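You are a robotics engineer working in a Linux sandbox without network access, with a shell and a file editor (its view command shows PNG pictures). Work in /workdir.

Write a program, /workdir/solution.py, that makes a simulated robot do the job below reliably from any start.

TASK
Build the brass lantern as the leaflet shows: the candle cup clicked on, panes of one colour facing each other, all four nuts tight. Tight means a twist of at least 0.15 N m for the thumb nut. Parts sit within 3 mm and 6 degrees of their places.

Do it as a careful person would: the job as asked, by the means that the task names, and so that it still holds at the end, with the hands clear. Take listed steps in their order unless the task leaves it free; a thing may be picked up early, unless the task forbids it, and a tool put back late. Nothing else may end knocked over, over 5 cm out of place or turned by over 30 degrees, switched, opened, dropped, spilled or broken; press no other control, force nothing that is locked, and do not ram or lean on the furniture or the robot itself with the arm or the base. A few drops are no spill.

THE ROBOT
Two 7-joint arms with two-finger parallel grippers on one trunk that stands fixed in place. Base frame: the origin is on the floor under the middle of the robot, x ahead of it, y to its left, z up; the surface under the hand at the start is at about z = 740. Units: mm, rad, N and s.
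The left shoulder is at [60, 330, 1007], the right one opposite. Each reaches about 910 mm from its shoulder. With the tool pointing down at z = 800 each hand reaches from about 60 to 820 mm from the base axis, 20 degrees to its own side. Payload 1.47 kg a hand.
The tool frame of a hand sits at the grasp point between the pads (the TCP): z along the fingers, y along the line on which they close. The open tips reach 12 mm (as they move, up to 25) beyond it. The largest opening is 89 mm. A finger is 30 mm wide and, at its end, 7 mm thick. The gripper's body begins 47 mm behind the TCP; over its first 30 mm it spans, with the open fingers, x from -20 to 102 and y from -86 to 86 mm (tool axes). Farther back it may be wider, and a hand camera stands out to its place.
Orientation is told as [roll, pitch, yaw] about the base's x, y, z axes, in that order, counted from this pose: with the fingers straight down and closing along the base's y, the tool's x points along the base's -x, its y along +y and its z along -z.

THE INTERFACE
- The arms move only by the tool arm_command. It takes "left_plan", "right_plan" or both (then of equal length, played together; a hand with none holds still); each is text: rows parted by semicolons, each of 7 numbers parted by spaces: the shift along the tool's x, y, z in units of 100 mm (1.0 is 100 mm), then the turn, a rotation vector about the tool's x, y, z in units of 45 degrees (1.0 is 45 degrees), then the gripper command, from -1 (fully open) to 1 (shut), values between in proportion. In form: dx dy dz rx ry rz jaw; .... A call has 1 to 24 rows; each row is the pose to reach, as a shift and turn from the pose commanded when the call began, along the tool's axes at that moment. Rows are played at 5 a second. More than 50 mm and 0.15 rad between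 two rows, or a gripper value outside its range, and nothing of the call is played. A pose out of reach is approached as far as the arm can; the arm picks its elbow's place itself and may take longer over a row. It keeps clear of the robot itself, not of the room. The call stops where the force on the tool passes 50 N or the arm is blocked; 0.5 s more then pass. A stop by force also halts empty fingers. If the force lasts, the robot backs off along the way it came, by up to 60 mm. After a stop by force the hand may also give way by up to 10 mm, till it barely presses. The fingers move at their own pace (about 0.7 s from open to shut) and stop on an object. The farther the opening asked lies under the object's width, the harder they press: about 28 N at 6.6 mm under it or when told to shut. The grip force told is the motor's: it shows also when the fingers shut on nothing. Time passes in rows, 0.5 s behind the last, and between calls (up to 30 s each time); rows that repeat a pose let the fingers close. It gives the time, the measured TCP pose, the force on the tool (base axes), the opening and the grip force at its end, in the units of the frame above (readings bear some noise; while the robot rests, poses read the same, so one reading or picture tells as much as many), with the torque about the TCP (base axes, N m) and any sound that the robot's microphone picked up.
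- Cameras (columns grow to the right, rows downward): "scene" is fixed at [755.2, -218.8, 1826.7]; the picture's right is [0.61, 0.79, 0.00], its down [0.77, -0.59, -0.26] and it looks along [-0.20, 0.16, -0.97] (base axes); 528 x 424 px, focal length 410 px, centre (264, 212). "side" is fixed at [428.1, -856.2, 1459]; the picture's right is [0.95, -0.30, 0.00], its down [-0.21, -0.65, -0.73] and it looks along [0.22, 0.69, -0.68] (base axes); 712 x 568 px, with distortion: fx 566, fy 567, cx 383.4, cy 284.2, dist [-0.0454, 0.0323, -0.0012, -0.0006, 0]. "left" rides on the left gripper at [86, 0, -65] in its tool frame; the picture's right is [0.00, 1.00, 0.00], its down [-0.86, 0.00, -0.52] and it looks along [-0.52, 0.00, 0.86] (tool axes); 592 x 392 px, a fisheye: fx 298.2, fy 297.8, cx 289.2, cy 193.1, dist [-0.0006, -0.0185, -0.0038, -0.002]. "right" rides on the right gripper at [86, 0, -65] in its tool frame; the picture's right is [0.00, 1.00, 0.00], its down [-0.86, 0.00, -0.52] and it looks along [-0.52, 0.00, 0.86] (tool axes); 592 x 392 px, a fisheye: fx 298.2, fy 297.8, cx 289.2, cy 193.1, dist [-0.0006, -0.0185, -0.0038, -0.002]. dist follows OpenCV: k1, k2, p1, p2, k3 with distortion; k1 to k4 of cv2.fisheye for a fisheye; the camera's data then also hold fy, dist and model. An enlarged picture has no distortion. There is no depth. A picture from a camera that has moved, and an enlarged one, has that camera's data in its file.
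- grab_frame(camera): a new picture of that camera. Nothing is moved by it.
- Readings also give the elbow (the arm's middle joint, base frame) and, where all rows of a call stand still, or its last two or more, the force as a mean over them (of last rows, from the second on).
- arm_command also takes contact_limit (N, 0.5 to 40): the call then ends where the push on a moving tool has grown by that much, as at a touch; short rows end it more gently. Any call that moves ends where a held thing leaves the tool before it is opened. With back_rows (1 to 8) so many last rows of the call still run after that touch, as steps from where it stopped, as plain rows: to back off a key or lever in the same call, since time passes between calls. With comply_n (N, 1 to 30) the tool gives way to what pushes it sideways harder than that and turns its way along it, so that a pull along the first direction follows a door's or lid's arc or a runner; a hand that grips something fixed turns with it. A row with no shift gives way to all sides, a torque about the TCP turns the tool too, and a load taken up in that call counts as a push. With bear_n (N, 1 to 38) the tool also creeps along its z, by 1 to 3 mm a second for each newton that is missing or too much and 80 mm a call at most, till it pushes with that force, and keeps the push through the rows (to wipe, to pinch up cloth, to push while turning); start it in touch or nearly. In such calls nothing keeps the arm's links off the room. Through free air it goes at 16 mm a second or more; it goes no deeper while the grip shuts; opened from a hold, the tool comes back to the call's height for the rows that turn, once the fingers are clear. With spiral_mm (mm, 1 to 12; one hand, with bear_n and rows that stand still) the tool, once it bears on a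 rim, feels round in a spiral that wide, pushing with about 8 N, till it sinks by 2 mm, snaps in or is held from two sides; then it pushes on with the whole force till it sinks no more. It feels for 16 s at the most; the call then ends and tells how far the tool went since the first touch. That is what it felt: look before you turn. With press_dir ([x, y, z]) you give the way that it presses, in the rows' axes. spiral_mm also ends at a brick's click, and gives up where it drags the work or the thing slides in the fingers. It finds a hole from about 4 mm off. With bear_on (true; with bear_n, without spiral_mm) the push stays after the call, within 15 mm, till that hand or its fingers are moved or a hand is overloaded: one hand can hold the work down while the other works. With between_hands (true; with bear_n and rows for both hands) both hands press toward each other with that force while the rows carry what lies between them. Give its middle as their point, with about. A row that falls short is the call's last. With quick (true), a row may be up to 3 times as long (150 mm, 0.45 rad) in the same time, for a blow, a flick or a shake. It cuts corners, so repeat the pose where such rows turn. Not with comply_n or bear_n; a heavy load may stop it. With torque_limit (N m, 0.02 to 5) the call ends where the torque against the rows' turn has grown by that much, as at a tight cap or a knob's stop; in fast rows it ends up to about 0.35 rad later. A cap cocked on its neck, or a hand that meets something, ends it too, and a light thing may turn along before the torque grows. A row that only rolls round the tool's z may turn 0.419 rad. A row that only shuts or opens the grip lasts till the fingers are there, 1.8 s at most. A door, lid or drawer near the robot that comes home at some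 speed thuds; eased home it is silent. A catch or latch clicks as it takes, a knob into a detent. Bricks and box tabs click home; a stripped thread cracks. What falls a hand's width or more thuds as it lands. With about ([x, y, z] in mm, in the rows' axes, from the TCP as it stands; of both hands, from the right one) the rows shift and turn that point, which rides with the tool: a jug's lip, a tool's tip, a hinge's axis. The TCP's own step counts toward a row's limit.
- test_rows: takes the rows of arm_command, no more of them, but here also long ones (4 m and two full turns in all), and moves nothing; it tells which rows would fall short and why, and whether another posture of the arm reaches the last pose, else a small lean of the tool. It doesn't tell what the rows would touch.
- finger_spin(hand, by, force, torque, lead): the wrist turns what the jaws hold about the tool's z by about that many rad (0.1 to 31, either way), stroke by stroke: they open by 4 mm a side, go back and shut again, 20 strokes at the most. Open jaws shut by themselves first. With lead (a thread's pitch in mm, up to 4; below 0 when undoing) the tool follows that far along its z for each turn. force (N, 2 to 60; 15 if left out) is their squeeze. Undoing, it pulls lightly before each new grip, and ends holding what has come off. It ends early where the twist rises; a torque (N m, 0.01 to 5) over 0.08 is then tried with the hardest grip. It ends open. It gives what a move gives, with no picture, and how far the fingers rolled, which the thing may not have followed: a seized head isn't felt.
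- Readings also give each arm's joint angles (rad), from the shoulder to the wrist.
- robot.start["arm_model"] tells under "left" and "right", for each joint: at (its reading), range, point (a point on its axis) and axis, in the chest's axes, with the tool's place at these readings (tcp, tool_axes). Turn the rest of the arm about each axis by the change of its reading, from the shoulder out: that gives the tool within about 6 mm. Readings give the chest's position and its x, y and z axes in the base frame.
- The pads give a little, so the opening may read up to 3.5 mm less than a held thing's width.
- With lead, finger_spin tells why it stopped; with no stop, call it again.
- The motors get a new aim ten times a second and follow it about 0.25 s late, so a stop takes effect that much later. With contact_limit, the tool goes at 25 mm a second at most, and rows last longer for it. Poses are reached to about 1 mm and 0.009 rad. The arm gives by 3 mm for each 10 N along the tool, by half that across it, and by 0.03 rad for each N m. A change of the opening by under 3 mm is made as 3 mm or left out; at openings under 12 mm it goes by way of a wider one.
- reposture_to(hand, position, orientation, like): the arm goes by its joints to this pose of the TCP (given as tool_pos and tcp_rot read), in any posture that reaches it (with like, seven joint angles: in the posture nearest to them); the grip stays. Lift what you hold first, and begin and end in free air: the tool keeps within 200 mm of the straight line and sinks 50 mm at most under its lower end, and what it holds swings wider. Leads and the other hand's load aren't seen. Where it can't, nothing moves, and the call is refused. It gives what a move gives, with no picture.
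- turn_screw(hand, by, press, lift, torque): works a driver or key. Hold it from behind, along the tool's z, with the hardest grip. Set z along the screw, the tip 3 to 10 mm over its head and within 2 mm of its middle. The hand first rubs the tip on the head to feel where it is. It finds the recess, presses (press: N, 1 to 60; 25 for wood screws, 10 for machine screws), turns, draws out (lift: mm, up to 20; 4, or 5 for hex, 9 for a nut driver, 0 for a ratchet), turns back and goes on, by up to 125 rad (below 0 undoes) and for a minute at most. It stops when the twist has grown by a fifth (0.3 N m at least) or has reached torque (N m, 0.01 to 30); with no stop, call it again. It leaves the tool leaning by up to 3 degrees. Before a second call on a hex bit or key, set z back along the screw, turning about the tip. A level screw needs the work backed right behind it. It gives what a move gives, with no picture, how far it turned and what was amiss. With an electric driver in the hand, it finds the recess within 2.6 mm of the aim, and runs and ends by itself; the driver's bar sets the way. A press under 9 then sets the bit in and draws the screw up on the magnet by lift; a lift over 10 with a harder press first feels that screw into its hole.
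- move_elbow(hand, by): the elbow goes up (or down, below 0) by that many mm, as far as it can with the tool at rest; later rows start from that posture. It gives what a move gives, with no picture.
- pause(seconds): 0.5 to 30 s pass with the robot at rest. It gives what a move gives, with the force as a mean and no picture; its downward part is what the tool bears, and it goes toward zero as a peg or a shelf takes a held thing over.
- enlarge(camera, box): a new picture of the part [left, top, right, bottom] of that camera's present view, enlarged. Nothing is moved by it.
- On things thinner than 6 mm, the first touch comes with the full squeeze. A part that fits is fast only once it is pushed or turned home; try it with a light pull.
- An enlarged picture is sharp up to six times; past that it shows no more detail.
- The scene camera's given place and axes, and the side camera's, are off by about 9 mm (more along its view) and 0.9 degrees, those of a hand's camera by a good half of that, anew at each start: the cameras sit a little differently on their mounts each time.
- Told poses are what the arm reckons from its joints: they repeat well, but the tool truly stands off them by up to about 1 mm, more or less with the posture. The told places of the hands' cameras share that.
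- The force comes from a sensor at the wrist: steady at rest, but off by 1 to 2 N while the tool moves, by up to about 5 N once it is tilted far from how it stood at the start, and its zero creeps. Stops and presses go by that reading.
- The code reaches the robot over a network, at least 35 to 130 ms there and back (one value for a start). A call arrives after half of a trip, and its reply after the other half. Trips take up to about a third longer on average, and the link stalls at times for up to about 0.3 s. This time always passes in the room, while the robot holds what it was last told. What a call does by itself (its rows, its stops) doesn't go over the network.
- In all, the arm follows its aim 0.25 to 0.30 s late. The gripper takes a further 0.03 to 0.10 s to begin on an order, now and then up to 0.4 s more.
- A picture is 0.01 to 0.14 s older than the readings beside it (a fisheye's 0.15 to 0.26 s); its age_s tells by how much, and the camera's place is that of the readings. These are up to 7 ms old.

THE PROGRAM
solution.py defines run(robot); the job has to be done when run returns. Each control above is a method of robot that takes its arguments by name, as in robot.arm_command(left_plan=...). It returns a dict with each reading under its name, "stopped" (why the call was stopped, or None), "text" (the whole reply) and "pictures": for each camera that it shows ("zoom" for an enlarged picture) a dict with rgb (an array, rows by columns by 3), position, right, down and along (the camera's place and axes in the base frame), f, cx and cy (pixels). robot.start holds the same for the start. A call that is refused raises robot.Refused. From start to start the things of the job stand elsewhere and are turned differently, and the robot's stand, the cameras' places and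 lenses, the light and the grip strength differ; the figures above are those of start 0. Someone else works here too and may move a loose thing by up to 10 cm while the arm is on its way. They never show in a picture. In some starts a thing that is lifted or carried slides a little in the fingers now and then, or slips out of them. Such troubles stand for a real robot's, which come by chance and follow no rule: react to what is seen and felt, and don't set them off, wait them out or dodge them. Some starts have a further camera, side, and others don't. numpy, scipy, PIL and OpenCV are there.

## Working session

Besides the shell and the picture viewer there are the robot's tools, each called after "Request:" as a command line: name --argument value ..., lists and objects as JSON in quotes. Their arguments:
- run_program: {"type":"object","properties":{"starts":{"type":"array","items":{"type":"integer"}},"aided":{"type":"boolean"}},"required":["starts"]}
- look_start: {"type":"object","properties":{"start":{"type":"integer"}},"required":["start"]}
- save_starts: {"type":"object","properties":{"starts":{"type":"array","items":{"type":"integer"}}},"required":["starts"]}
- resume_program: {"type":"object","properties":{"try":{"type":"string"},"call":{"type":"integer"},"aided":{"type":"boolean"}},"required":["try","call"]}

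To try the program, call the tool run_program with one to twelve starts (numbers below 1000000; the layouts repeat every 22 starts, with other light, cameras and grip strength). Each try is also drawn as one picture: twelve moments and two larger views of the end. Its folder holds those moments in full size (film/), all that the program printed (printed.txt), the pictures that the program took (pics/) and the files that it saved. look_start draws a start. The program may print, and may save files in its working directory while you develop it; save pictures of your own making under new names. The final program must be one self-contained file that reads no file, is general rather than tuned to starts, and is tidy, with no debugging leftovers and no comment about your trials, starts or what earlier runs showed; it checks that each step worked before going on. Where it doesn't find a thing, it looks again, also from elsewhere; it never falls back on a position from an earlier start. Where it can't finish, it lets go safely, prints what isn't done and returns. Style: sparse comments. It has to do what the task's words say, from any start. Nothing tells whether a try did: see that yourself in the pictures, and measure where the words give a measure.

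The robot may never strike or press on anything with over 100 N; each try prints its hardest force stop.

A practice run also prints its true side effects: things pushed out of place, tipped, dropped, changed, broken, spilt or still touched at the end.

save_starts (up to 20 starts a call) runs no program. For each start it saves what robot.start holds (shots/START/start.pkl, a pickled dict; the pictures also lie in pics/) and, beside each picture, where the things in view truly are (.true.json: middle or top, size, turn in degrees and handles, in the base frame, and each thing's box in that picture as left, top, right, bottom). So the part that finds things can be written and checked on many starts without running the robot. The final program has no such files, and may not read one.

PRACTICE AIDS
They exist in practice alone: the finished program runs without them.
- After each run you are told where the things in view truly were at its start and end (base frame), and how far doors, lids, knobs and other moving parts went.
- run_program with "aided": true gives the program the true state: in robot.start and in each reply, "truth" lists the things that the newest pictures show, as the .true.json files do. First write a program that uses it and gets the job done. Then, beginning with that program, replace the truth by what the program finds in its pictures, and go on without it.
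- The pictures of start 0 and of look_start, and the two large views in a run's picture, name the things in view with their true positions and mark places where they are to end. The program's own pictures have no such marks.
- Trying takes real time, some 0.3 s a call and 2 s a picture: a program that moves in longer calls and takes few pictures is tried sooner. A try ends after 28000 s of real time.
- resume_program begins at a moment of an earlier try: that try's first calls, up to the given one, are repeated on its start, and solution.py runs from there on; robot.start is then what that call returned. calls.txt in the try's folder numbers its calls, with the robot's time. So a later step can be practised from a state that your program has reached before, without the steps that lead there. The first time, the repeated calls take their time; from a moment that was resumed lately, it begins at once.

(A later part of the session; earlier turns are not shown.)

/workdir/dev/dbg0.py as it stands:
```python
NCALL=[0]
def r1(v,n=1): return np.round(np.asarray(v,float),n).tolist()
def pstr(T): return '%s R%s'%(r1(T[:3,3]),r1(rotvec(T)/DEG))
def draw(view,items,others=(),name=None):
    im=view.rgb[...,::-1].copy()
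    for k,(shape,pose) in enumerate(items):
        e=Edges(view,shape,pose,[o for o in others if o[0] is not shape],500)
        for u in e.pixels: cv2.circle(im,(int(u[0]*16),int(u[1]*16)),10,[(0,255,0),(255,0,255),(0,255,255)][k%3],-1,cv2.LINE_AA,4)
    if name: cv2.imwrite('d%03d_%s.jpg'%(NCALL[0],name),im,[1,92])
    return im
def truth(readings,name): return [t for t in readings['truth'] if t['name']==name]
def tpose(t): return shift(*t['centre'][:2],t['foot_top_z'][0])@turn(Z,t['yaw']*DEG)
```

```bash
cd /workdir; awk '/STEP 6 fit/,/MISHAP 227/' runs/014_start7/log.txt | grep -v "    P " | cut -c1-230 | head -90
```

```text
STEP 6 fit_on ('panel', 'brass')
=== saved fit6 call 175 time 308.9 real 399 cpu 30 rss 498
  plan left panel [545.3, 212.9, 767.3] ('cost 0.08', '[0.0, 0.0, 42.6] R[0.0, 180.0, 0.0]', 19, 'pick', [235.31, 0.59, -1.39, 0.05], [0.04, 0.02, -1.0], 'place', [162.8, 0.81, 1.32, 0.01], [0.0, 0.0, -1.0]) 0.0s
  plan right panel [545.3, 212.9, 767.3] ('cost 0.38', '[-1.4, 0.0, 42.5] R[179.8, 0.0, 7.9]', 19, 'pick', [25.95, 1.01, 0.66, 0.04], [0.05, 0.1, -0.99], 'place', [149.68, 0.73, 0.11, 0.02], [0.07, 0.06, -1.0]) 0.0s
  #176 313s/401 r arm_c n15  -> [350.5, -439.9, 1018.8] F[0.0, 0.1, -0.2] T[-0.02, 0.0, 0.01] op34.0/0.1 q[-0.1, 1.3, 0.2] 
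  #177 316s/403 l arm_c n13  -> [509.1, 240.8, 927.1] F[0.2, 0.1, 0.1] T[-0.03, 0.02, 0.0] op18.8/0.1 q[-0.7, 0.9, -0.2] 
  #178 319s/405 l arm_c n12  -> [545.2, 214.1, 846.2] F[0.4, -0.1, 0.1] T[0.0, 0.07, 0.01] op18.8/0.1 q[-0.9, 1.1, -0.8] 
  sight panel [543.0, 211.8, 750.4] R[0.6, -1.1, 85.3] scores [0.79] truth d[-0.1, -2.6, 1.4] yaw -95.0 tilt 0 z[749.0, 785.0]
  #180 320s/407 l arm_c n2  -> [542.6, 212.5, 832.5] F[0.2, -0.2, 0.1] T[0.02, 0.03, 0.0] op18.8/0.0 q[-0.9, 1.1, -0.8] 
  #181 323s/410 l arm_c n8 {'contact_limit': 4} -> [542.3, 212.5, 792.7] F[0.4, 0.0, 0.0] T[-0.01, 0.06, 0.0] op18.8/0.0 q[-1.0, 1.0, -0.7] 
  feel -> 0.0 2.5s
  #182 324s/411 l arm_c n1  -> [542.7, 212.5, 792.8] F[1.2, 0.0, -0.1] T[-0.05, -0.02, -0.03] op3.2/25.4 q[-1.0, 1.0, -0.7] 
  take -> ('left', '[-0.0, 0.0, 42.6] R[0.0, 180.0, 0.0]') 12.3s
  #183 325s/413 l arm_c n3  -> [542.1, 212.7, 827.6] F[0.2, 0.0, -0.7] T[-0.01, 0.04, 0.01] op3.2/25.5 q[-0.9, 1.1, -0.8] 
  #184 329s/416 l arm_c n15  -> [539.0, 123.6, 961.7] F[0.3, 0.6, -0.5] T[-0.08, 0.04, 0.0] op3.2/25.1 q[-0.5, 1.2, 0.3] 
  #185 332s/420 l arm_c n14  -> [533.6, 32.7, 949.7] F[0.0, 0.1, -0.5] T[-0.03, 0.01, 0.01] op3.2/25.3 q[-0.5, 1.2, 1.6] 
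  #187 335s/425 r arm_c n12  -> [508.8, -299.1, 1039.7] F[-1.0, 0.8, -1.2] T[-0.01, -0.18, -0.12] op34.0/0.0 q[0.5, 0.9, -0.3] 
  lantern [568.8, -5.8, 739.1] R[-0.3, -0.0, 42.9] score 0.67 step [-0.4, -2.0, -2.6] [-0.24, 0.07, -0.11] truth d[-0.4, 1.3, 1.8] yaw -47.0 tilt 0 z[740.0, 892.0]
  lantern [568.4, -3.0, 741.3] R[0.1, -0.2, 42.9] score 0.65 step [1.2, 1.8, 2.2] [0.03, -0.26, 0.07] truth d[0.6, -0.5, -0.9] yaw -47.0 tilt 0 z[740.0, 892.0]
  load score 0.60 step [-1.16, 0.13, 0.22] [0.07, -0.22, 0.01] doubt [0.12, 0.07, 0.13] [0.23, 0.21, 0.12]
  #189 337s/427 l arm_c n3  -> [535.4, 33.2, 921.6] F[0.4, -0.2, -0.6] T[0.01, 0.06, 0.0] op3.2/25.0 q[-0.5, 1.2, 1.7] 
  #190 339s/431 l arm_c n8 {'contact_limit': 12} -> [534.5, 29.9, 899.9] F[-0.3, 0.7, -0.1] T[-0.01, 0.04, -0.02] op3.2/24.8 q[-0.6, 1.1, 1.7] ['stopped in row 6']
  feel -> 86.15351372800482 4.0s
  #191 340s/433 l arm_c n3 {'contact_limit': 12} -> [534.6, 29.8, 899.9] F[-0.4, 1.0, 0.9] T[0.01, 0.02, -0.06] op3.2/25.7 q[-0.6, 1.1, 1.7] ['stopped in row 1']
  feel -> 86.18789934832843 1.9s
  #192 342s/436 l arm_c n3 {'contact_limit': 12} -> [534.7, 29.7, 899.9] F[-0.2, 0.6, 0.7] T[-0.01, 0.05, -0.06] op3.2/25.0 q[-0.6, 1.1, 1.7] ['stopped in row 1']
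  feel -> 86.1898025896003 2.7s
  lower -> 94.1898025896003 8.6s
  #193 342s/437 l arm_c n1  -> [534.7, 29.7, 899.8] F[0.3, 0.1, -0.2] T[-0.03, 0.05, 0.01] op18.8/0.0 q[-0.6, 1.1, 1.7] 
  #194 344s/438 l arm_c n4  -> [534.5, 30.0, 932.3] F[0.5, -0.1, -0.3] T[0.0, 0.07, 0.0] op18.8/0.1 q[-0.6, 1.2, 1.7] 
  lantern [568.9, -6.0, 738.9] R[-0.2, -0.0, 42.9] score 0.61 step [-0.1, -0.4, -0.2] [-0.23, 0.04, 0.03] truth d[0.6, -0.5, -0.9] yaw -47.0 tilt 0 z[740.0, 892.0]
  lantern [568.3, -2.7, 741.2] R[0.1, -0.2, 42.9] score 0.63 step [1.4, 2.2, 2.1] [-0.01, -0.24, 0.06] truth d[0.6, -0.5, -0.9] yaw -47.0 tilt 0 z[740.0, 892.0]
  confirm panel [0.18, 0.19, 0.31, 0.31, 0.32, 0.35, 0.29, 0.26] best 0.39 [0.1, 1.2, 95.9] R[0.1, -0.0, -0.7] n [205, 239] truth d[0.2, -0.5, -0.2] yaw 42.0 tilt 20 z[845.0, 909.0]
MISHAP 196 try 1 the panel is not home
=== saved m196 call 196 time 343.9 real 441 cpu 32 rss 498
  #197 346s/443 l arm_c n3  -> [534.7, 29.6, 933.6] F[0.3, 0.2, 0.0] T[-0.03, 0.05, 0.01] op18.8/0.0 q[-0.5, 1.2, 1.7] 
  plan left panel [535.2, 30.5, 876.8] ('cost 0.13', '[0.0, 0.0, 42.6] R[180.0, 0.0, 0.0]', 19, 'pick', [144.57, 1.01, -1.85, 0.0], [0.0, -0.01, -1.0], 'place', [162.96, 0.78, 1.31, 0.0], [0.0, -0.0, -1.0]) 0.0s
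  plan right panel [535.2, 30.5, 876.8] ('cost 0.02', '[-1.4, 0.0, 42.5] R[0.0, 175.0, -0.0]', 19, 'pick', [85.82, 1.23, 0.08, 0.01], [-0.06, -0.06, -1.0], 'place', [103.13, 1.01, 0.09, 0.01], [-0.06, -0.06, -1.0]) 0.0s
  #198 350s/446 l arm_c n15  -> [349.1, 439.6, 1019.4] F[0.4, 0.0, 0.0] T[-0.01, 0.05, -0.01] op18.8/0.1 q[-0.7, 1.7, 0.9] 
  #199 354s/448 r arm_c n16  -> [540.5, 35.2, 955.8] F[0.3, 0.1, -0.3] T[-0.02, 0.04, 0.02] op19.2/0.0 q[-0.1, 1.4, -0.0] 
  !! sight the panel is not where it was
  sight panel [535.3, 30.4, 858.8] R[0.1, -0.4, -137.9] scores [0.25] truth d[0.2, -0.5, -0.2] yaw 42.0 tilt 20 z[845.0, 909.0]
  !! take the panel is not where it was
MISHAP 200 try 2 the panel is not where it was
=== saved m200 call 200 time 354.0 real 449 cpu 32 rss 498
  #201 359s/453 r arm_c n20  -> [553.6, -3.9, 949.6] F[-0.1, 0.3, -0.3] T[-0.06, -0.01, 0.01] op88.8/0.1 q[-0.0, 1.2, 1.7] 
  #203 362s/457 r arm_c n15  -> [545.2, 31.9, 933.7] F[-0.8, 0.8, 0.0] T[-0.12, -0.14, -0.03] op88.8/0.1 q[-0.2, 0.8, 0.8] 
  #205 366s/461 r arm_c n16  -> [539.3, 39.7, 934.3] F[-0.4, 0.4, -0.9] T[-0.03, -0.06, -0.02] op88.8/0.0 q[0.1, 0.8, -0.7] 
  #207 370s/465 r arm_c n15  -> [507.4, 57.9, 950.2] F[0.1, -0.1, -0.6] T[0.03, 0.03, 0.01] op88.8/0.0 q[-0.1, 1.2, -1.6] 
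=== saved reg208 call 208 time 369.8 real 466 cpu 32 rss 498
  lantern [567.4, -3.4, 740.3] R[0.2, -0.1, 43.0] score 0.50 step [0.2, 2.1, 1.2] [0.13, -0.18, 0.12] truth d[0.6, -0.5, -0.9] yaw -47.0 tilt 0 z[740.0, 892.0]
  register post 1.1s
    missing []
  plan left panel [610.0, 210.5, 766.7] ('cost 0.31', '[-1.9, 0.0, 48.5] R[0.0, 175.0, -0.0]', 19, 'pick', [137.34, 0.91, -1.39, 0.04], [-0.07, 0.05, -1.0], 'place', [155.34, 0.86, 1.21, 0.11], [-0.06, -0.06, -1.0]) 0.1s
  plan right panel [610.0, 210.5, 766.7] None 0.0s
  #209 375s/471 r arm_c n15  -> [417.9, -225.1, 988.8] F[0.2, 0.3, -0.6] T[-0.05, 0.04, 0.01] op88.8/0.1 q[0.1, 1.2, -0.6] 
  #210 378s/474 r arm_c n14  -> [349.9, -439.1, 1019.3] F[-0.1, 0.3, -0.2] T[-0.05, -0.01, 0.01] op88.8/0.0 q[0.0, 1.3, 0.1] 
  #211 383s/478 l arm_c n22  -> [608.4, 203.2, 851.7] F[0.4, 0.0, 0.1] T[-0.02, 0.07, 0.01] op18.8/0.1 q[-1.2, 1.5, -0.7] 
  sight panel [607.3, 208.2, 751.1] R[-0.4, 4.5, 85.3] scores [0.76] truth d[-0.8, 0.2, 2.1] yaw -95.0 tilt 0 z[749.0, 785.0]
  #213 384s/479 l arm_c n2  -> [606.9, 203.4, 839.6] F[0.4, 0.0, -0.1] T[-0.02, 0.05, 0.01] op18.8/0.0 q[-1.2, 1.5, -0.7] 
  #214 387s/481 l arm_c n8 {'contact_limit': 4} -> [607.6, 206.9, 798.6] F[0.3, 0.1, 0.4] T[-0.03, 0.06, 0.0] op18.8/0.0 q[-1.3, 1.4, -0.7] 
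  feel -> 0.0 1.5s
  #215 388s/482 l arm_c n1  -> [607.7, 206.5, 799.1] F[1.6, -0.2, -0.1] T[-0.03, -0.02, -0.02] op3.2/25.4 q[-1.3, 1.4, -0.7] 
  take -> ('left', '[2.4, 0.0, 48.5] R[-0.0, -175.0, 0.0]') 15.2s
  #216 389s/484 l arm_c n3  -> [606.8, 207.3, 834.3] F[0.5, 0.3, -0.6] T[-0.05, 0.07, 0.01] op3.2/25.6 q[-1.2, 1.4, -0.7] 
  #217 393s/487 l arm_c n15  -> [573.2, 125.1, 967.6] F[0.6, 0.6, -0.9] T[-0.07, 0.08, 0.01] op3.2/25.3 q[-0.9, 1.5, 0.4] 
  #218 397s/490 l arm_c n15  -> [534.5, 33.9, 954.2] F[0.1, 0.1, -0.6] T[-0.03, 0.02, 0.01] op3.2/25.3 q[-0.6, 1.3, 1.7] 
  #220 400s/494 r arm_c n12  -> [507.9, -298.9, 1038.3] F[-1.1, 0.8, -1.2] T[-0.03, -0.2, -0.12] op88.8/0.1 q[0.6, 0.9, -0.4] 
  lantern [568.8, -6.2, 738.9] R[-0.2, -0.0, 42.9] score 0.64 step [-0.5, -2.5, -1.4] [-0.24, 0.06, -0.09] truth d[-0.7, 1.3, 0.3] yaw -47.0 tilt 0 z[740.0, 892.0]
  lantern [568.3, -3.1, 741.0] R[0.1, -0.2, 42.9] score 0.63 step [1.4, 2.2, 2.1] [0.02, -0.22, 0.0] truth d[0.6, -0.9, -1.1] yaw -47.0 tilt 0 z[740.0, 892.0]
  load score 0.58 step [0.16, -0.01, 0.62] [-0.06, -0.41, -0.01] doubt [0.12, 0.08, 0.12] [0.23, 0.22, 0.13]
  #222 401s/497 l arm_c n3  -> [535.5, 31.9, 928.6] F[0.0, 0.3, -0.7] T[-0.05, -0.01, 0.02] op3.2/25.6 q[-0.7, 1.3, 1.7] 
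  #223 406s/507 l arm_c n8 {'contact_limit': 12} -> [534.6, 31.7, 819.8] F[-2.4, -2.4, -0.5] T[-0.14, 0.14, 0.02] op3.2/25.4 q[-0.8, 1.1, 1.8] 
  feel -> 0.0 9.8s
  lower -> 8.0 9.8s
  #224 408s/509 l arm_c n1  -> [534.9, 32.0, 820.0] F[0.2, -0.1, -0.2] T[-0.01, 0.02, 0.01] op18.8/0.0 q[-0.8, 1.1, 1.8] 
  #225 410s/510 l arm_c n7  -> [536.4, 32.4, 930.9] F[0.0, 0.1, 0.1] T[-0.03, -0.01, 0.0] op18.8/0.0 q[-0.7, 1.3, 1.7] 
  lantern [568.6, -5.8, 739.0] R[-0.3, -0.0, 42.9] score 0.63 step [0.1, 0.4, 0.1] [-0.25, 0.07, -0.02] truth d[0.6, -0.9, -1.1] yaw -47.0 tilt 0 z[740.0, 892.0]
  lantern [568.5, -2.7, 740.8] R[0.0, -0.2, 42.9] score 0.64 step [1.8, 2.4, 2.0] [-0.05, -0.18, -0.01] truth d[0.6, -0.9, -1.1] yaw -47.0 tilt 0 z[740.0, 892.0]
  confirm panel [0.62] best 0.62 [-0.3, -0.8, 3.7] R[-0.0, -0.1, 0.0] n [42, 199] truth d[0.4, -0.7, -0.6] yaw 43.0 tilt 0 z[767.0, 803.0]
MISHAP 227 try 3 the panel is not home
```

```bash
cd /workdir; ls runs/014_start7/ | grep -E "^d(07|18|19|22)"; cat dev/off.py; cat dev/m.py; python3 dev/m.py v/a.png 2 1 runs/014_start7/d188_load0.jpg runs/014_start7/d188_load1.jpg runs/014_start7/d196_confirm0.jpg runs/014_start7/d196_confirm1.jpg
```

```text
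d074_load0.jpg
d074_load1.jpg
d188_load0.jpg
d188_load1.jpg
d196_confirm0.jpg
d196_confirm1.jpg
d221_load0.jpg
d221_load1.jpg
d227_confirm0.jpg
d227_confirm1.jpg
import glob,os,time,pickle,sys
src=''.join(open(f).read() for f in sorted(glob.glob('/workdir/src/*.py')))
os.chdir('/workdir/v')
exec(compile(src,'/workdir/v/all.py','exec')); open('/workdir/v/all.py','w').write(src)
exec(open('/workdir/dev/dbg0.py').read())
KIND={'lantern foot':'foot','short candle':'candle','corner post':'post','pierced panel':'panel','orange pane':'pane','blue pane':'pane','domed roof':'roof','candle cup':'cup'}
def load(run):
    pics,tr=pickle.load(open(f'/workdir/runs/{run}/survey.pkl','rb'))
    T={}
    for t in tr: T[(t['name'],*t['centre'])]=t
    f=f'/workdir/runs/{run}/mount.pkl'
    if not os.path.exists(f):
        m={}
        for h in pics:
            t0=time.time(); m[h]=calibrate([View(p,np.eye(4)) for p in pics[h]]); print(run,h,pstr(m[h]),round(time.time()-t0,1),'s')
        pickle.dump(m,open(f,'wb'))
    m=pickle.load(open(f,'rb'))
    return {h:[View(p,m[h]) for p in pics[h]] for h in pics},list(T.values())
RUNS=[os.path.basename(os.path.dirname(f)) for f in sorted(glob.glob('/workdir/runs/*/survey.pkl'))]
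def rect(v,F,ra,rb,res,grid=10):
    A,B=np.meshgrid(np.arange(ra[0],ra[1],res),np.arange(rb[1],rb[0],-res))
    u=v.project(apply(F,np.dstack([A,B,0*A]))).astype(np.float32)
    im=cv2.remap(v.rgb[...,::-1].copy(),u[...,0],u[...,1],cv2.INTER_CUBIC); o=im.copy()
    for x in np.arange(np.ceil(ra[0]/grid)*grid,ra[1],grid):
        c=int(round((x-ra[0])/res)); cv2.line(o,(c,0),(c,9999),(0,255,0))
        if round(x/grid)%2==0:
            for q in(im,o): cv2.putText(q,'%g'%x,(c+1,10),0,.35,(255,255,255))
    for y in np.arange(np.ceil(rb[0]/grid)*grid,rb[1],grid):
        c=int(round((rb[1]-y)/res)); cv2.line(o,(0,c),(9999,c),(0,255,0))
        if round(y/grid)%2==0:
            for q in(im,o): cv2.putText(q,'%g'%y,(1,c-1),0,.35,(255,255,255))
    return cv2.addWeighted(im,.8,o,.2,0)
def tile(ims,cols,out):
    H=max(i.shape[0] for i in ims);W=max(i.shape[1] for i in ims)
    o=np.zeros((H*((len(ims)+cols-1)//cols),W*cols,3),np.uint8)
    for k,i in enumerate(ims): o[k//cols*H:k//cols*H+i.shape[0],k%cols*W:k%cols*W+i.shape[1]]=i
    cv2.imwrite(out,o)
import json
class Stub: pass
_tr=open('/workdir/dev/trace.py').read(); import pickle as _pk; NCALL=[0]; MISHAP=[]
exec(_tr[_tr.index('def _enc'):])
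def state(run,tag): return restore(None,f'{run}/st_{tag}.pkl')
def picfile(run,n):
    fs=[f for f in sorted(glob.glob(f'/workdir/runs/{run}/pics/*.png'),key=lambda f:int(f.split('/')[-1].split('_')[0])) if '/000_' not in f]
    rows=[l.split() for l in open(f'/workdir/runs/{run}/views.txt')]
    return {int(r[0]):(f,r[1],float(r[2])) for r,f in zip(rows[::-1],fs[::-1])}[n]
def pic(run,n,b):
    f,name,opening=picfile(run,n); d=json.load(open(f[:-3]+'json')); d['rgb']=cv2.imread(f)[...,::-1].copy()
    for k in('position','right','down','along','dist'):
        if k in d: d[k]=np.array(d[k])
    hand=b.hands[name=='right']; v=View(d,hand.mount,opening,hand.table); v.n=n
    return v
def draw2(view,items,size=None,others=()):
    im=view.rgb[...,::-1].copy()
    for k,(shape,pose) in enumerate(items):
        for u in Edges(view,shape,pose,others,500).pixels: cv2.circle(im,(int(u[0]*16),int(u[1]*16)),10,[(0,255,0),(255,0,255)][k%2],-1,cv2.LINE_AA,4)
    return cv2.resize(im,(size,size*im.shape[0]//im.shape[1]),interpolation=cv2.INTER_AREA) if size else im
import sys,cv2,numpy as np
# usage: m.py out cols scale files...
out,cols,sc=sys.argv[1],int(sys.argv[2]),float(sys.argv[3])
ims=[]
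for f in sys.argv[4:]:
    im=cv2.imread(f); im=cv2.resize(im,None,fx=sc,fy=sc,interpolation=cv2.INTER_CUBIC if sc>1 else cv2.INTER_AREA)
    cv2.putText(im,f.split('/')[-1][:-4],(3,14),0,.5,(255,255,255),1); ims.append(im)
H=max(i.shape[0] for i in ims);W=max(i.shape[1] for i in ims)
o=np.zeros((H*((len(ims)+cols-1)//cols),W*cols,3),np.uint8)
for k,i in enumerate(ims): o[k//cols*H:k//cols*H+i.shape[0],k%cols*W:k%cols*W+i.shape[1]]=i
cv2.imwrite(out,o)
```

View /workdir/v/a.png

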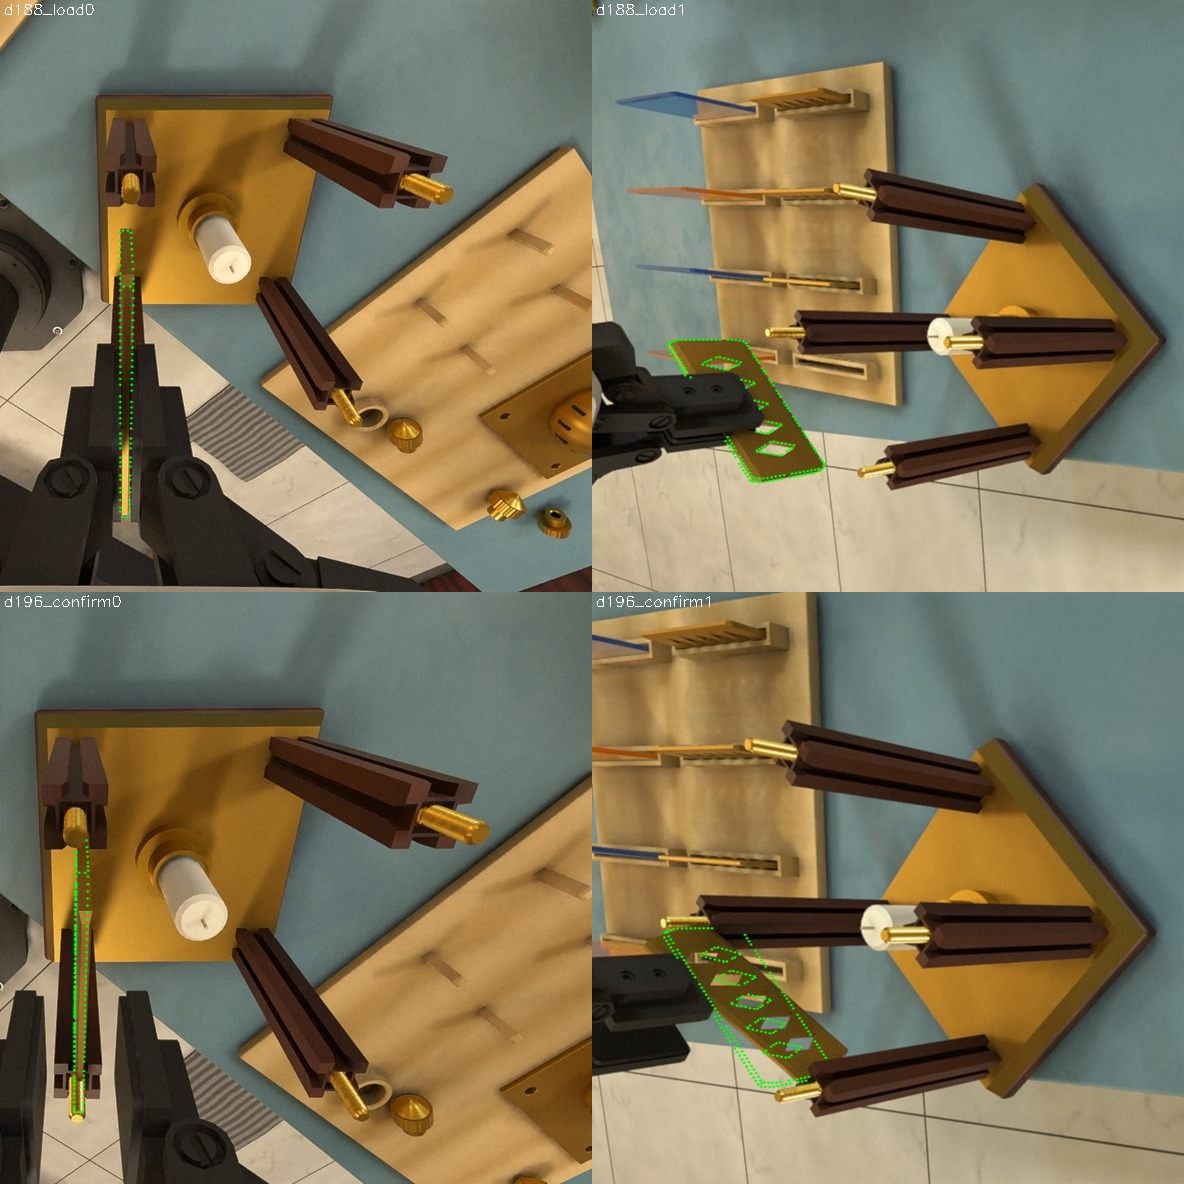

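```bash
cd /workdir; for s in 8 9; do echo "=== $s"; grep -v "^    P \|^===" runs/014_start$s/log.txt | grep -B12 -A3 "MISHAP.*\(slipped\|missed\)" | cut -c1-220; done
```

```text
=== 8
  sight nut [535.9, -333.2, 762.2] R[15.9, -119.4, -118.9] scores [0.58, 0.58, 0.43, 0.59] 
  plan left nut [531.6, -317.2, 762.1] ('cost 2.17', '[0.0, 19.0, 29.0] R[90.7, -90.7, 52.4]', 41, 'pick', [38.55, 0.51, 2.44, 0.42], [0.13, -0.49, -0.86], 'place', [25.78, 0.61, 1.77, 1.54], [0.84, -0.22, -0.5]) 0.2s
  plan right nut [531.6, -317.2, 762.1] ('cost 1.72', '[0.0, 16.8, 32.6] R[104.1, -104.1, 37.9]', 41, 'pick', [231.48, 1.04, 0.64, 1.08], [0.2, -0.74, -0.64], 'place', [217.29, 0.75, -2.19, 1.15], [0.32, -0.56, -0.77]) 0
  #67 169s/186 r arm_c n7  -> [515.6, -260.8, 814.4] F[-0.1, 0.3, -0.2] T[-0.05, -0.02, 0.0] op40.8/0.1 q[-1.3, 1.5, -0.5] 
  sight nut [536.5, -334.2, 759.6] R[15.1, -112.9, -124.4] scores [0.59, 0.6, 0.6, 0.6] 
  #69 170s/188 r arm_c n2  -> [519.7, -277.8, 808.7] F[-0.2, 0.4, 0.0] T[-0.03, -0.03, 0.01] op40.8/0.1 q[-1.3, 1.4, -0.6] 
  #70 173s/190 r arm_c n8 {'contact_limit': 4} -> [527.1, -304.2, 779.9] F[-0.1, 0.4, 0.1] T[-0.03, -0.01, -0.01] op40.8/0.0 q[-1.4, 1.3, -0.6] 
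  feel -> 0.0 2.0s
  #71 174s/191 r arm_c n1  -> [527.1, -304.1, 780.0] F[0.0, 0.6, 0.1] T[-0.05, 0.0, -0.03] op0.0/18.4 q[-1.4, 1.3, -0.6] 
  #72 175s/192 r arm_c n1  -> [527.1, -304.1, 780.0] F[0.0, 0.5, 0.2] T[-0.03, 0.0, -0.01] op41.3/0.1 q[-1.4, 1.3, -0.6] 
  #73 176s/192 r arm_c n3  -> [517.4, -267.7, 819.1] F[-0.1, 0.3, -0.4] T[-0.05, -0.02, -0.01] op41.3/0.0 q[-1.2, 1.4, -0.6] 
  !! take the fingers missed the nut
MISHAP 73 try 1 the fingers missed the nut
  #74 178s/193 r arm_c n3  -> [517.1, -267.4, 827.1] F[0.0, 0.4, -0.1] T[-0.05, -0.02, -0.01] op41.3/0.1 q[-1.2, 1.4, -0.6] 
  #75 183s/196 r arm_c n21  -> [521.5, -314.4, 870.9] F[-0.1, 0.0, 0.1] T[0.01, -0.02, -0.01] op88.8/0.0 q[-0.7, 1.0, 0.7] 
  #76 188s/199 r arm_c n21  -> [525.4, -357.4, 910.5] F[-0.2, 0.2, 0.3] T[-0.03, -0.03, -0.01] op88.8/0.0 q[-0.2, 1.0, 1.8] 
--
  plan left panel [556.2, 208.8, 767.0] ('cost 0.09', '[0.0, 0.0, 42.6] R[0.0, 180.0, 0.0]', 19, 'pick', [234.02, 0.55, -1.4, 0.03], [0.08, -0.0, -1.0], 'place', [171.73, 0.79, 1.52, 0.0], [0.0, 0.0, -1.0]) 0.0s
  plan right panel [556.2, 208.8, 767.0] ('cost 0.51', '[-1.4, 0.0, 42.5] R[179.8, 0.0, 7.9]', 19, 'pick', [24.16, 1.01, 0.64, 0.01], [0.09, 0.09, -0.99], 'place', [154.78, 0.72, 0.31, 0.04], [0.05, 0.07, -1.0]) 0.0s
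  #197 385s/424 r arm_c n15  -> [351.8, -439.7, 1020.6] F[-0.2, 0.1, 0.2] T[0.0, -0.03, -0.01] op34.1/0.1 q[0.0, 1.3, 0.1] 
  #198 388s/427 l arm_c n13  -> [512.3, 240.6, 925.8] F[-0.1, 0.0, 0.5] T[0.01, 0.0, -0.01] op18.7/0.0 q[0.2, 0.7, -0.8] 
  #199 391s/429 l arm_c n12  -> [554.7, 208.4, 845.4] F[0.0, 0.0, 0.6] T[-0.01, 0.01, -0.01] op18.7/0.1 q[0.1, 0.8, -1.5] 
  sight panel [555.8, 208.3, 749.7] R[-1.7, -0.6, 84.5] scores [0.75] truth d[0.3, -0.4, 0.7] yaw -96.0 tilt 0 z[749.0, 785.0]
  #201 392s/431 l arm_c n2  -> [553.0, 208.3, 831.3] F[-0.1, 0.0, 0.7] T[0.0, -0.01, -0.01] op18.7/0.0 q[0.1, 0.8, -1.5] 
  #202 395s/432 l arm_c n8 {'contact_limit': 4} -> [553.4, 208.2, 791.3] F[-0.2, 0.2, 0.6] T[-0.04, -0.03, -0.01] op18.7/0.1 q[0.1, 0.7, -1.5] 
  feel -> 0.0 1.4s
  #203 396s/433 l arm_c n1  -> [553.8, 208.3, 791.3] F[1.5, 0.2, 0.5] T[-0.01, -0.06, 0.04] op3.1/25.0 q[0.1, 0.7, -1.5] 
  take -> ('left', '[-0.0, 0.0, 42.6] R[0.0, 180.0, 0.0]') 11.8s
  #204 398s/434 l arm_c n3  -> [553.5, 207.7, 825.9] F[-0.2, 0.0, 0.3] T[-0.01, -0.02, -0.02] op0.0/22.7 q[0.1, 0.8, -1.5] ['stopped in row 3 (left hand): the held thing left the tool; the commanded pose is now the measu
MISHAP 204 try 1 the panel slipped out of the fingers
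  #205 399s/435 l arm_c n1  -> [553.5, 207.6, 826.0] F[-0.2, 0.0, 0.2] T[-0.01, -0.02, -0.02] op18.7/0.1 q[0.1, 0.8, -1.5] 
  #206 400s/436 l arm_c n4  -> [553.3, 207.5, 858.6] F[-0.3, 0.0, 0.3] T[0.0, -0.03, -0.01] op18.7/0.0 q[0.1, 0.8, -1.5] 
  #207 402s/437 l arm_c n6  -> [538.0, 171.9, 910.0] F[0.1, -0.1, 0.3] T[0.02, 0.02, -0.02] op88.8/0.1 q[0.1, 1.0, -1.8] 
--
  plan left panel [751.3, 189.6, 766.7] ('cost 0.31', '[0.0, 0.0, 42.6] R[0.0, 180.0, 0.0]', 19, 'pick', [23.45, 1.13, -1.46, 0.01], [0.02, 0.0, -1.0], 'place', [116.57, 0.9, -0.13, 0.0], [-0.0, 0.0, -1.0]) 0.1s
  plan right panel [751.3, 189.6, 766.7] None 0.0s
  #265 509s/552 l arm_c n15  -> [681.5, 106.4, 944.2] F[-0.2, -0.2, 0.2] T[0.02, -0.02, -0.01] op18.7/0.0 q[-0.1, 1.3, -0.3] 
  #266 513s/555 l arm_c n15  -> [751.4, 190.0, 846.1] F[-0.2, -0.1, 0.6] T[0.01, -0.01, -0.01] op18.7/0.0 q[-0.2, 1.3, -1.4] 
  sight panel [743.5, 189.5, 749.2] R[-1.1, -1.4, 92.1] scores [0.47] truth d[-0.0, -3.5, 0.2] yaw -95.0 tilt 7 z[749.0, 785.0]
  #268 514s/557 l arm_c n3  -> [742.6, 189.8, 831.3] F[-0.2, 0.2, 0.3] T[-0.01, -0.01, -0.02] op18.7/0.1 q[-0.2, 1.2, -1.3] 
  #269 517s/559 l arm_c n8 {'contact_limit': 4} -> [743.1, 189.5, 791.5] F[0.1, -0.1, 0.6] T[0.02, 0.02, -0.01] op18.7/0.0 q[-0.2, 1.1, -1.3] 
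  feel -> 0.0 2.0s
  #270 518s/560 l arm_c n1  -> [743.4, 189.5, 791.3] F[1.5, 0.4, 0.4] T[-0.01, -0.05, -0.77] op5.5/26.9 q[-0.2, 1.1, -1.3] 
  #271 519s/562 l arm_c n1  -> [743.4, 189.5, 791.4] F[0.0, 0.2, 0.4] T[-0.03, 0.0, -0.01] op18.7/0.0 q[-0.2, 1.1, -1.3] 
  #272 520s/563 l arm_c n3  -> [743.4, 190.1, 846.7] F[0.0, 0.1, 0.3] T[-0.02, 0.01, -0.01] op18.7/0.2 q[-0.2, 1.3, -1.3] 
  !! take the fingers missed the panel
MISHAP 272 try 1 the fingers missed the panel
  #273 522s/565 l arm_c n7  -> [728.6, 153.4, 909.7] F[0.1, 0.0, 0.2] T[0.0, 0.02, -0.02] op88.8/0.0 q[-0.2, 1.4, -1.6] 
  #275 526s/568 l arm_c n15  -> [749.6, 182.7, 914.1] F[-0.2, 0.1, 0.4] T[0.0, -0.02, -0.01] op88.8/0.1 q[0.1, 1.0, -0.7] 
  #277 530s/572 l arm_c n16  -> [750.8, 193.0, 913.9] F[0.2, 0.2, 0.5] T[-0.04, 0.05, -0.02] op88.8/0.1 q[0.0, 1.0, 0.6] 
=== 9
  plan left nut [524.1, -399.7, 763.0] None 0.0s
  plan right nut [524.1, -399.7, 763.0] ('cost 1.86', '[0.0, 19.0, 29.0] R[90.7, -90.7, 52.4]', 41, 'pick', [296.97, 0.5, -1.15, 1.16], [0.35, 0.36, -0.87], 'place', [51.71, 1.63, 2.45, 0.79], [0.22, 0.84, -0.5]) 0.3s
  #30 90s/110 r arm_c n23  -> [516.5, -397.4, 870.8] F[-0.2, -0.3, -0.4] T[0.05, -0.02, 0.0] op41.2/0.2 q[-0.1, 0.7, 0.9] 
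  #31 95s/114 r arm_c n22  -> [495.4, -428.7, 829.3] F[0.2, -0.4, -0.2] T[0.07, -0.02, 0.03] op41.2/0.0 q[1.0, 0.6, 1.2] 
  sight nut [534.8, -389.4, 762.0] R[85.1, -35.6, -35.4] scores [0.56, 0.56, 0.55, 0.43] 
  #33 96s/117 r arm_c n2  -> [499.6, -424.2, 815.2] F[0.4, -0.5, -0.5] T[0.09, 0.0, 0.05] op41.2/0.1 q[1.1, 0.6, 1.1] 
  #34 100s/119 r arm_c n8 {'contact_limit': 4} -> [513.6, -409.8, 781.0] F[0.1, -0.4, -0.2] T[0.05, -0.03, 0.02] op41.2/0.0 q[1.2, 0.6, 1.0] 
  feel -> 0.0 1.9s
  #35 101s/121 r arm_c n1  -> [513.7, -410.0, 781.1] F[0.5, -0.7, 0.0] T[0.07, -0.04, 0.04] op24.5/27.4 q[1.2, 0.6, 1.0] 
  take -> ('right', '[-15.6, 0.0, 31.0] R[-90.7, 90.7, -52.4]') 28.6s
  #36 102s/122 r arm_c n3  -> [514.1, -410.2, 815.8] F[0.5, -0.5, -0.7] T[0.07, 0.02, 0.05] op24.5/28.3 q[1.1, 0.6, 1.1] 
  #37 105s/126 r arm_c n22  -> [518.8, -454.3, 830.9] F[0.3, -0.2, 0.1] T[0.03, 0.01, 0.04] op0.0/16.0 q[1.0, 0.9, 0.3] ['stopped in row 11 (right hand): the held thing left the tool; the commanded pose is now the measur
MISHAP 37 try 1 the nut slipped out of the fingers
  #38 106s/126 r arm_c n1  -> [518.5, -454.7, 830.5] F[0.1, -0.3, -0.3] T[0.06, -0.02, 0.02] op41.2/0.0 q[1.0, 0.9, 0.3] 
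  #39 107s/128 r arm_c n4  -> [518.6, -454.3, 874.8] F[0.0, -0.2, -0.3] T[0.04, -0.04, 0.01] op41.2/0.0 q[0.9, 0.9, 0.5] 
  #40 110s/130 r arm_c n12  -> [510.6, -478.2, 909.7] F[-0.4, -0.1, 0.3] T[0.03, -0.06, 0.0] op88.8/0.0 q[-0.1, 1.0, 1.7] 
--
  plan left panel [612.4, 175.0, 766.9] ('cost 0.09', '[0.0, 0.0, 42.6] R[0.0, 180.0, 0.0]', 19, 'pick', [123.23, 0.95, -1.28, 0.05], [-0.1, -0.01, -0.99], 'place', [161.16, 0.81, 1.54, 0.0], [0.0, -0.0, -1.0]) 0.0s
  plan right panel [612.4, 175.0, 766.9] None 0.0s
  #188 356s/433 r arm_c n17  -> [349.5, -438.6, 1019.4] F[-0.3, -0.2, 0.7] T[0.04, -0.06, 0.01] op18.8/0.1 q[-0.4, 1.4, 0.6] 
  #189 361s/437 l arm_c n24  -> [611.4, 176.3, 846.4] F[0.0, 0.1, -0.8] T[-0.01, 0.01, 0.0] op18.8/0.1 q[0.3, 0.9, -1.4] 
  sight panel [611.4, 176.1, 750.0] R[3.6, 4.1, 93.2] scores [0.72] truth d[-2.1, 0.3, 1.0] yaw -87.0 tilt 0 z[749.0, 785.0]
  #191 362s/440 l arm_c n2  -> [612.3, 178.2, 832.7] F[0.2, -0.4, -1.1] T[0.07, 0.03, 0.0] op18.8/0.0 q[0.3, 0.9, -1.4] 
  #192 365s/442 l arm_c n8 {'contact_limit': 4} -> [612.6, 177.6, 793.2] F[0.5, 0.1, -0.6] T[0.0, 0.07, 0.0] op18.8/0.0 q[0.3, 0.8, -1.5] 
  feel -> 0.0 2.1s
  #193 366s/443 l arm_c n1  -> [613.6, 177.6, 793.6] F[2.8, 0.0, -0.5] T[0.04, -0.06, -0.08] op3.2/25.6 q[0.3, 0.8, -1.5] 
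  take -> ('left', '[-0.0, 0.0, 42.6] R[0.0, 180.0, 0.0]') 13.9s
  #194 367s/444 l arm_c n3  -> [612.6, 177.5, 828.4] F[0.5, -0.5, -1.1] T[0.07, 0.07, -0.01] op3.2/25.2 q[0.3, 0.9, -1.4] 
  #195 370s/448 l arm_c n15  -> [586.4, 129.5, 962.5] F[0.7, 0.1, -0.5] T[-0.01, 0.1, -0.01] op0.0/22.7 q[0.2, 1.2, -0.5] ['heard: thud', 'stopped in row 13 (left hand): the held thing left the tool; the commanded pose i
MISHAP 195 try 1 the panel slipped out of the fingers
  #196 372s/449 l arm_c n1  -> [586.3, 129.2, 962.5] F[0.5, -0.1, -0.9] T[0.03, 0.08, -0.01] op18.8/0.1 q[0.2, 1.2, -0.5] 
  #197 373s/450 l arm_c n4  -> [586.3, 129.0, 994.9] F[-0.1, 0.2, -0.9] T[-0.01, -0.01, -0.01] op18.8/0.1 q[0.2, 1.3, -0.5] 
  #198 377s/453 l arm_c n16  -> [566.4, 95.6, 1010.4] F[0.5, 0.1, -0.7] T[-0.01, 0.08, -0.01] op88.8/0.1 q[0.2, 1.3, -1.8] 
```

View /workdir/runs/014_start9/film.png

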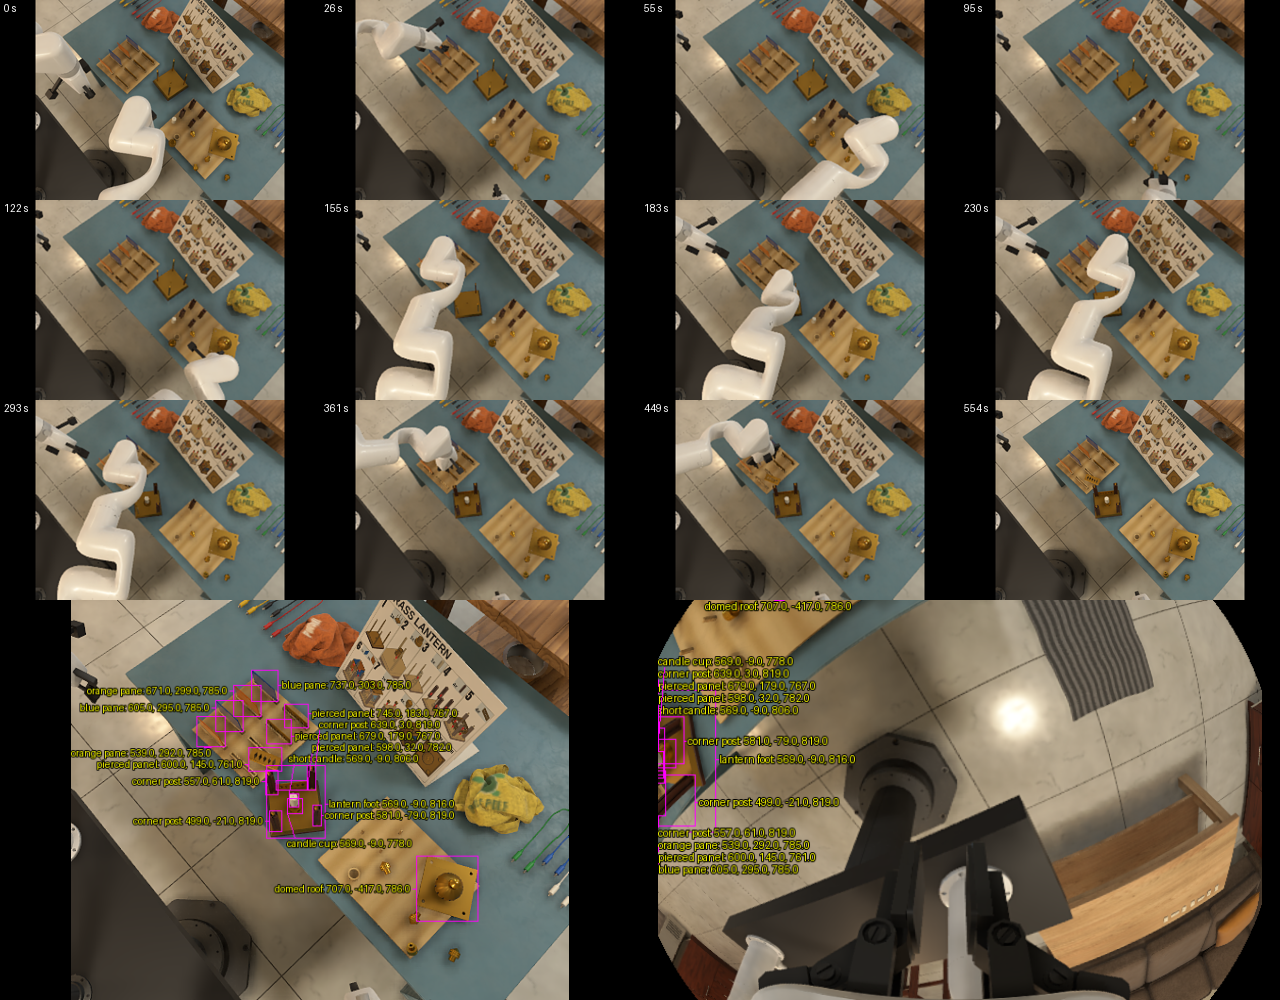

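```bash
cd /workdir; grep -v "^    P \|^===" runs/014_start11/log.txt | grep -B14 -A3 "MISHAP 182" | cut -c1-330; echo; grep -v "^===" runs/014_start5/log.txt | awk '/STEP 0 fit/,/MISHAP 58/' | grep -v "P \(post\|pane\|rack\|board\|roof\|foot\|candle\)" | cut -c1-230; ls runs/014_start5 | grep cup | head -3
```

```text
  confirm panel [0.48] best 0.48 [-0.1, 0.5, -0.8] R[0.1, -0.1, 0.9] n [82, 162] truth d[-0.9, -0.4, -0.6] yaw -61.0 tilt 0 z[764.0, 800.0]
STEP 8 fit_on ('panel', 'brass')
  plan left panel [682.8, 186.0, 768.0] ('cost 0.06', '[0.0, 0.0, 42.6] R[0.0, 180.0, 0.0]', 19, 'pick', [94.1, 0.87, -1.37, 0.01], [0.04, 0.0, -1.0], 'place', [65.97, 1.03, 1.12, 0.0], [-0.0, -0.0, -1.0]) 0.0s
  plan right panel [682.8, 186.0, 768.0] None 0.0s
  #175 340s/401 l arm_c n14  -> [681.3, 185.8, 846.7] F[-0.2, 0.1, 0.3] T[-0.02, -0.04, 0.0] op18.6/0.0 q[-0.9, 1.3, -0.9] 
  sight panel [679.7, 186.7, 749.4] R[-0.5, 0.3, 87.2] scores [0.72] truth d[-1.3, -0.2, 0.4] yaw -92.0 tilt 0 z[749.0, 785.0]
  #177 342s/403 l arm_c n2  -> [678.1, 185.8, 831.3] F[0.0, 0.2, 0.2] T[-0.03, 0.0, 0.0] op18.6/0.1 q[-0.9, 1.3, -0.9] 
  #178 344s/405 l arm_c n8 {'contact_limit': 4} -> [677.9, 185.5, 790.5] F[-0.1, 0.2, 0.3] T[-0.04, -0.02, 0.0] op18.6/0.1 q[-1.0, 1.2, -0.9] 
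  feel -> 0.0 1.8s
  #179 346s/406 l arm_c n1  -> [678.3, 185.7, 790.9] F[0.3, 0.0, 0.2] T[0.0, -0.02, 0.02] op3.0/25.4 q[-1.0, 1.2, -0.9] 
  take -> ('left', '[-0.0, 0.0, 42.6] R[0.0, 180.0, 0.0]') 7.7s
  #180 347s/408 l arm_c n3  -> [678.2, 186.2, 826.1] F[0.0, 0.4, -0.5] T[-0.05, -0.01, 0.0] op3.0/25.1 q[-1.0, 1.3, -0.9] 
  #181 350s/412 l arm_c n13  -> [638.8, 74.1, 962.0] F[-0.1, 0.3, -0.3] T[-0.04, -0.02, 0.0] op3.0/25.5 q[-0.7, 1.5, 0.1] 
  #182 352s/415 l arm_c n13  -> [606.2, -12.2, 962.0] F[-0.9, -0.1, -0.5] T[0.01, -0.13, 0.0] op3.0/25.4 q[-1.2, 1.8, 1.2] ['left hand out of reach, approached as far as the arm can: row 7 (row 7: joint 1 at its end (1 is at the shoulder); short by 14.0 mm and 0.105 rad)']
MISHAP 182 try 1 the left hand was stopped: fell short
  plan left panel [606.2, -12.3, 937.4] ('cost 0.16', '[0.0, 0.0, 42.6] R[0.0, 180.0, 0.0]', 19, 'pick', [46.04, 1.34, 0.69, 0.01], [-0.0, -0.01, -1.0], 'place', [65.97, 1.03, 1.12, 0.0], [-0.0, -0.0, -1.0]) 0.0s
  take -> ('left', '[-0.0, 0.0, 42.6] R[0.0, 180.0, 0.0]') 0.0s
  #183 353s/416 l arm_c n7  -> [606.7, -12.7, 962.8] F[-0.3, 0.3, -0.3] T[-0.05, -0.04, 0.0] op3.0/25.3 q[-1.2, 1.8, 1.2] ['left hand out of reach, approached as far as the arm can: row 1 (row 1: joint 1 at its end (1 is at the shoulder); short by 8.0 mm and 0.052 rad)']

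STEP 0 fit_on ('cup', 'brass')
  plan left cup [562.4, -344.0, 761.8] None 1.6s
  plan right cup [562.4, -344.0, 761.8] ('cost 0.17', '[0.0, 0.0, 36.9] R[180.0, 0.0, 0.0]', 43, 'pick', [224.47, 0.63, 0.02, 0.01], [0.01, -0.01, -1.0], 'place', [114.58, 0.88, 0.01, 0.0], [0.0, 0.0, -1.0]) 4.3s
  #36 101s/122 r arm_c n13  -> [561.8, -343.7, 839.8] F[-0.1, 0.0, 0.0] T[0.01, -0.02, 0.01] op43.3/0.0 q[0.0, 0.8, -0.0] 
  !! sight the cup is not where it was
  sight cup [562.5, -344.1, 748.3] R[-0.4, -0.6, 0.0] scores [0.23] truth d[44.4, -180.0, -0.2] yaw -176.0 tilt 0 z[749.0, 776.0]
  !! take the cup is not where it was
MISHAP 37 try 1 the cup is not where it was
  #38 106s/127 r arm_c n19  -> [554.9, -382.8, 910.4] F[0.2, -0.1, -0.4] T[0.02, 0.03, 0.01] op88.8/0.0 q[-0.1, 1.0, 1.7] 
  #40 110s/131 r arm_c n15  -> [570.0, -349.6, 914.2] F[0.1, 0.0, -0.3] T[-0.01, 0.0, 0.01] op88.8/0.0 q[-0.2, 0.7, 0.8] 
  #42 114s/136 r arm_c n16  -> [570.0, -339.3, 914.3] F[0.0, 0.1, -0.1] T[-0.01, 0.0, 0.01] op88.8/0.0 q[0.3, 0.7, -0.8] 
  #44 118s/139 r arm_c n15  -> [557.2, -305.7, 909.9] F[0.1, 0.0, -0.3] T[0.01, 0.02, 0.01] op88.8/0.1 q[0.1, 1.0, -1.8] 
  register post 2.7s
    P cup brass [562.4, -343.4, 760.8] 0.66 tilt 1 truth d[44.4, -179.4, -1.2] yaw -176.0 tilt 0 z[749.0, 776.0]
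    P nut brass [565.3, -395.3, 766.7] 0.93 tilt 0 
    P nut brass [781.6, -288.2, 752.6] 0.76 tilt 90 
    P nut brass [517.9, -165.2, 766.7] 0.65 tilt 11 
    P nut brass [547.0, -521.2, 753.4] 0.61 tilt 90 
    missing []
  plan left cup [562.4, -343.4, 760.8] None 1.5s
  plan right cup [562.4, -343.4, 760.8] ('cost 0.13', '[0.9, 1.6, 39.8] R[153.6, 88.7, -6.7]', 43, 'pick', [213.16, 0.7, 0.95, 0.12], [-0.03, -0.08, -1.0], 'place', [90.32, 1.04, 0.01, 0.0], [-0.07, -0.05, -1.0]) 1.5s
  #46 125s/150 r arm_c n10  -> [564.8, -337.7, 842.2] F[-0.1, 0.1, -0.1] T[-0.01, 0.0, 0.01] op42.4/0.1 q[-0.0, 0.8, -1.0] 
  !! sight the cup is not where it was
  sight cup [562.5, -343.5, 747.3] R[-0.2, -0.7, -0.0] scores [0.16] truth d[44.4, -179.4, -1.2] yaw -176.0 tilt 0 z[749.0, 776.0]
  !! take the cup is not where it was
MISHAP 47 try 2 the cup is not where it was
  #48 129s/153 r arm_c n14  -> [559.1, -361.7, 879.6] F[-0.1, 0.2, -0.3] T[-0.03, -0.01, 0.01] op88.8/0.0 q[0.0, 0.9, 0.4] 
  #49 133s/155 r arm_c n14  -> [554.3, -382.2, 910.4] F[0.1, 0.4, -0.4] T[-0.06, 0.03, 0.0] op88.8/0.1 q[0.0, 1.0, 1.7] 
  #51 136s/159 r arm_c n15  -> [569.8, -349.0, 914.0] F[0.3, -0.1, -0.5] T[0.0, 0.03, 0.01] op88.8/0.0 q[-0.2, 0.7, 0.8] 
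  #53 140s/163 r arm_c n16  -> [569.9, -338.0, 914.1] F[0.4, 0.0, -0.3] T[0.0, 0.05, 0.02] op88.8/0.0 q[0.3, 0.7, -0.8] 
  #55 144s/167 r arm_c n15  -> [556.9, -304.8, 910.0] F[0.2, 0.0, -0.2] T[0.0, 0.02, 0.01] op88.8/0.1 q[0.2, 1.0, -1.8] 
  register post 2.7s
    P cup brass [562.1, -343.6, 760.8] 0.66 tilt 1 truth d[44.1, -179.6, -1.2] yaw -176.0 tilt 0 z[749.0, 776.0]
    P nut brass [565.3, -395.5, 766.5] 0.93 tilt 0 
    P nut brass [781.7, -288.4, 752.4] 0.76 tilt 90 
    P nut brass [518.5, -165.4, 766.8] 0.65 tilt 11 
    P nut brass [547.0, -521.9, 752.7] 0.61 tilt 90 
    missing []
  plan left cup [562.1, -343.6, 760.8] None 0.7s
  plan right cup [562.1, -343.6, 760.8] ('cost 0.12', '[-1.6, 0.9, 39.8] R[172.5, -46.2, 7.5]', 43, 'pick', [245.9, 0.51, -0.59, 0.1], [0.09, -0.05, -0.99], 'place', [137.92, 0.73, 0.01, 0.0], [0.07, 0.05, -1.0]) 0.4s
  #57 154s/178 r arm_c n24  -> [555.4, -339.7, 841.8] F[0.2, 0.0, -0.2] T[-0.01, 0.02, 0.01] op43.3/0.1 q[0.1, 0.7, 0.4] 
  !! sight the cup is not where it was
  sight cup [562.3, -343.7, 747.3] R[-0.3, -0.8, -0.0] scores [0.13] truth d[44.1, -179.6, -1.2] yaw -176.0 tilt 0 z[749.0, 776.0]
  !! take the cup is not where it was
MISHAP 58 try 3 the cup is not where it was
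d037_cup.jpg
d047_cup.jpg
d058_cup.jpg
```

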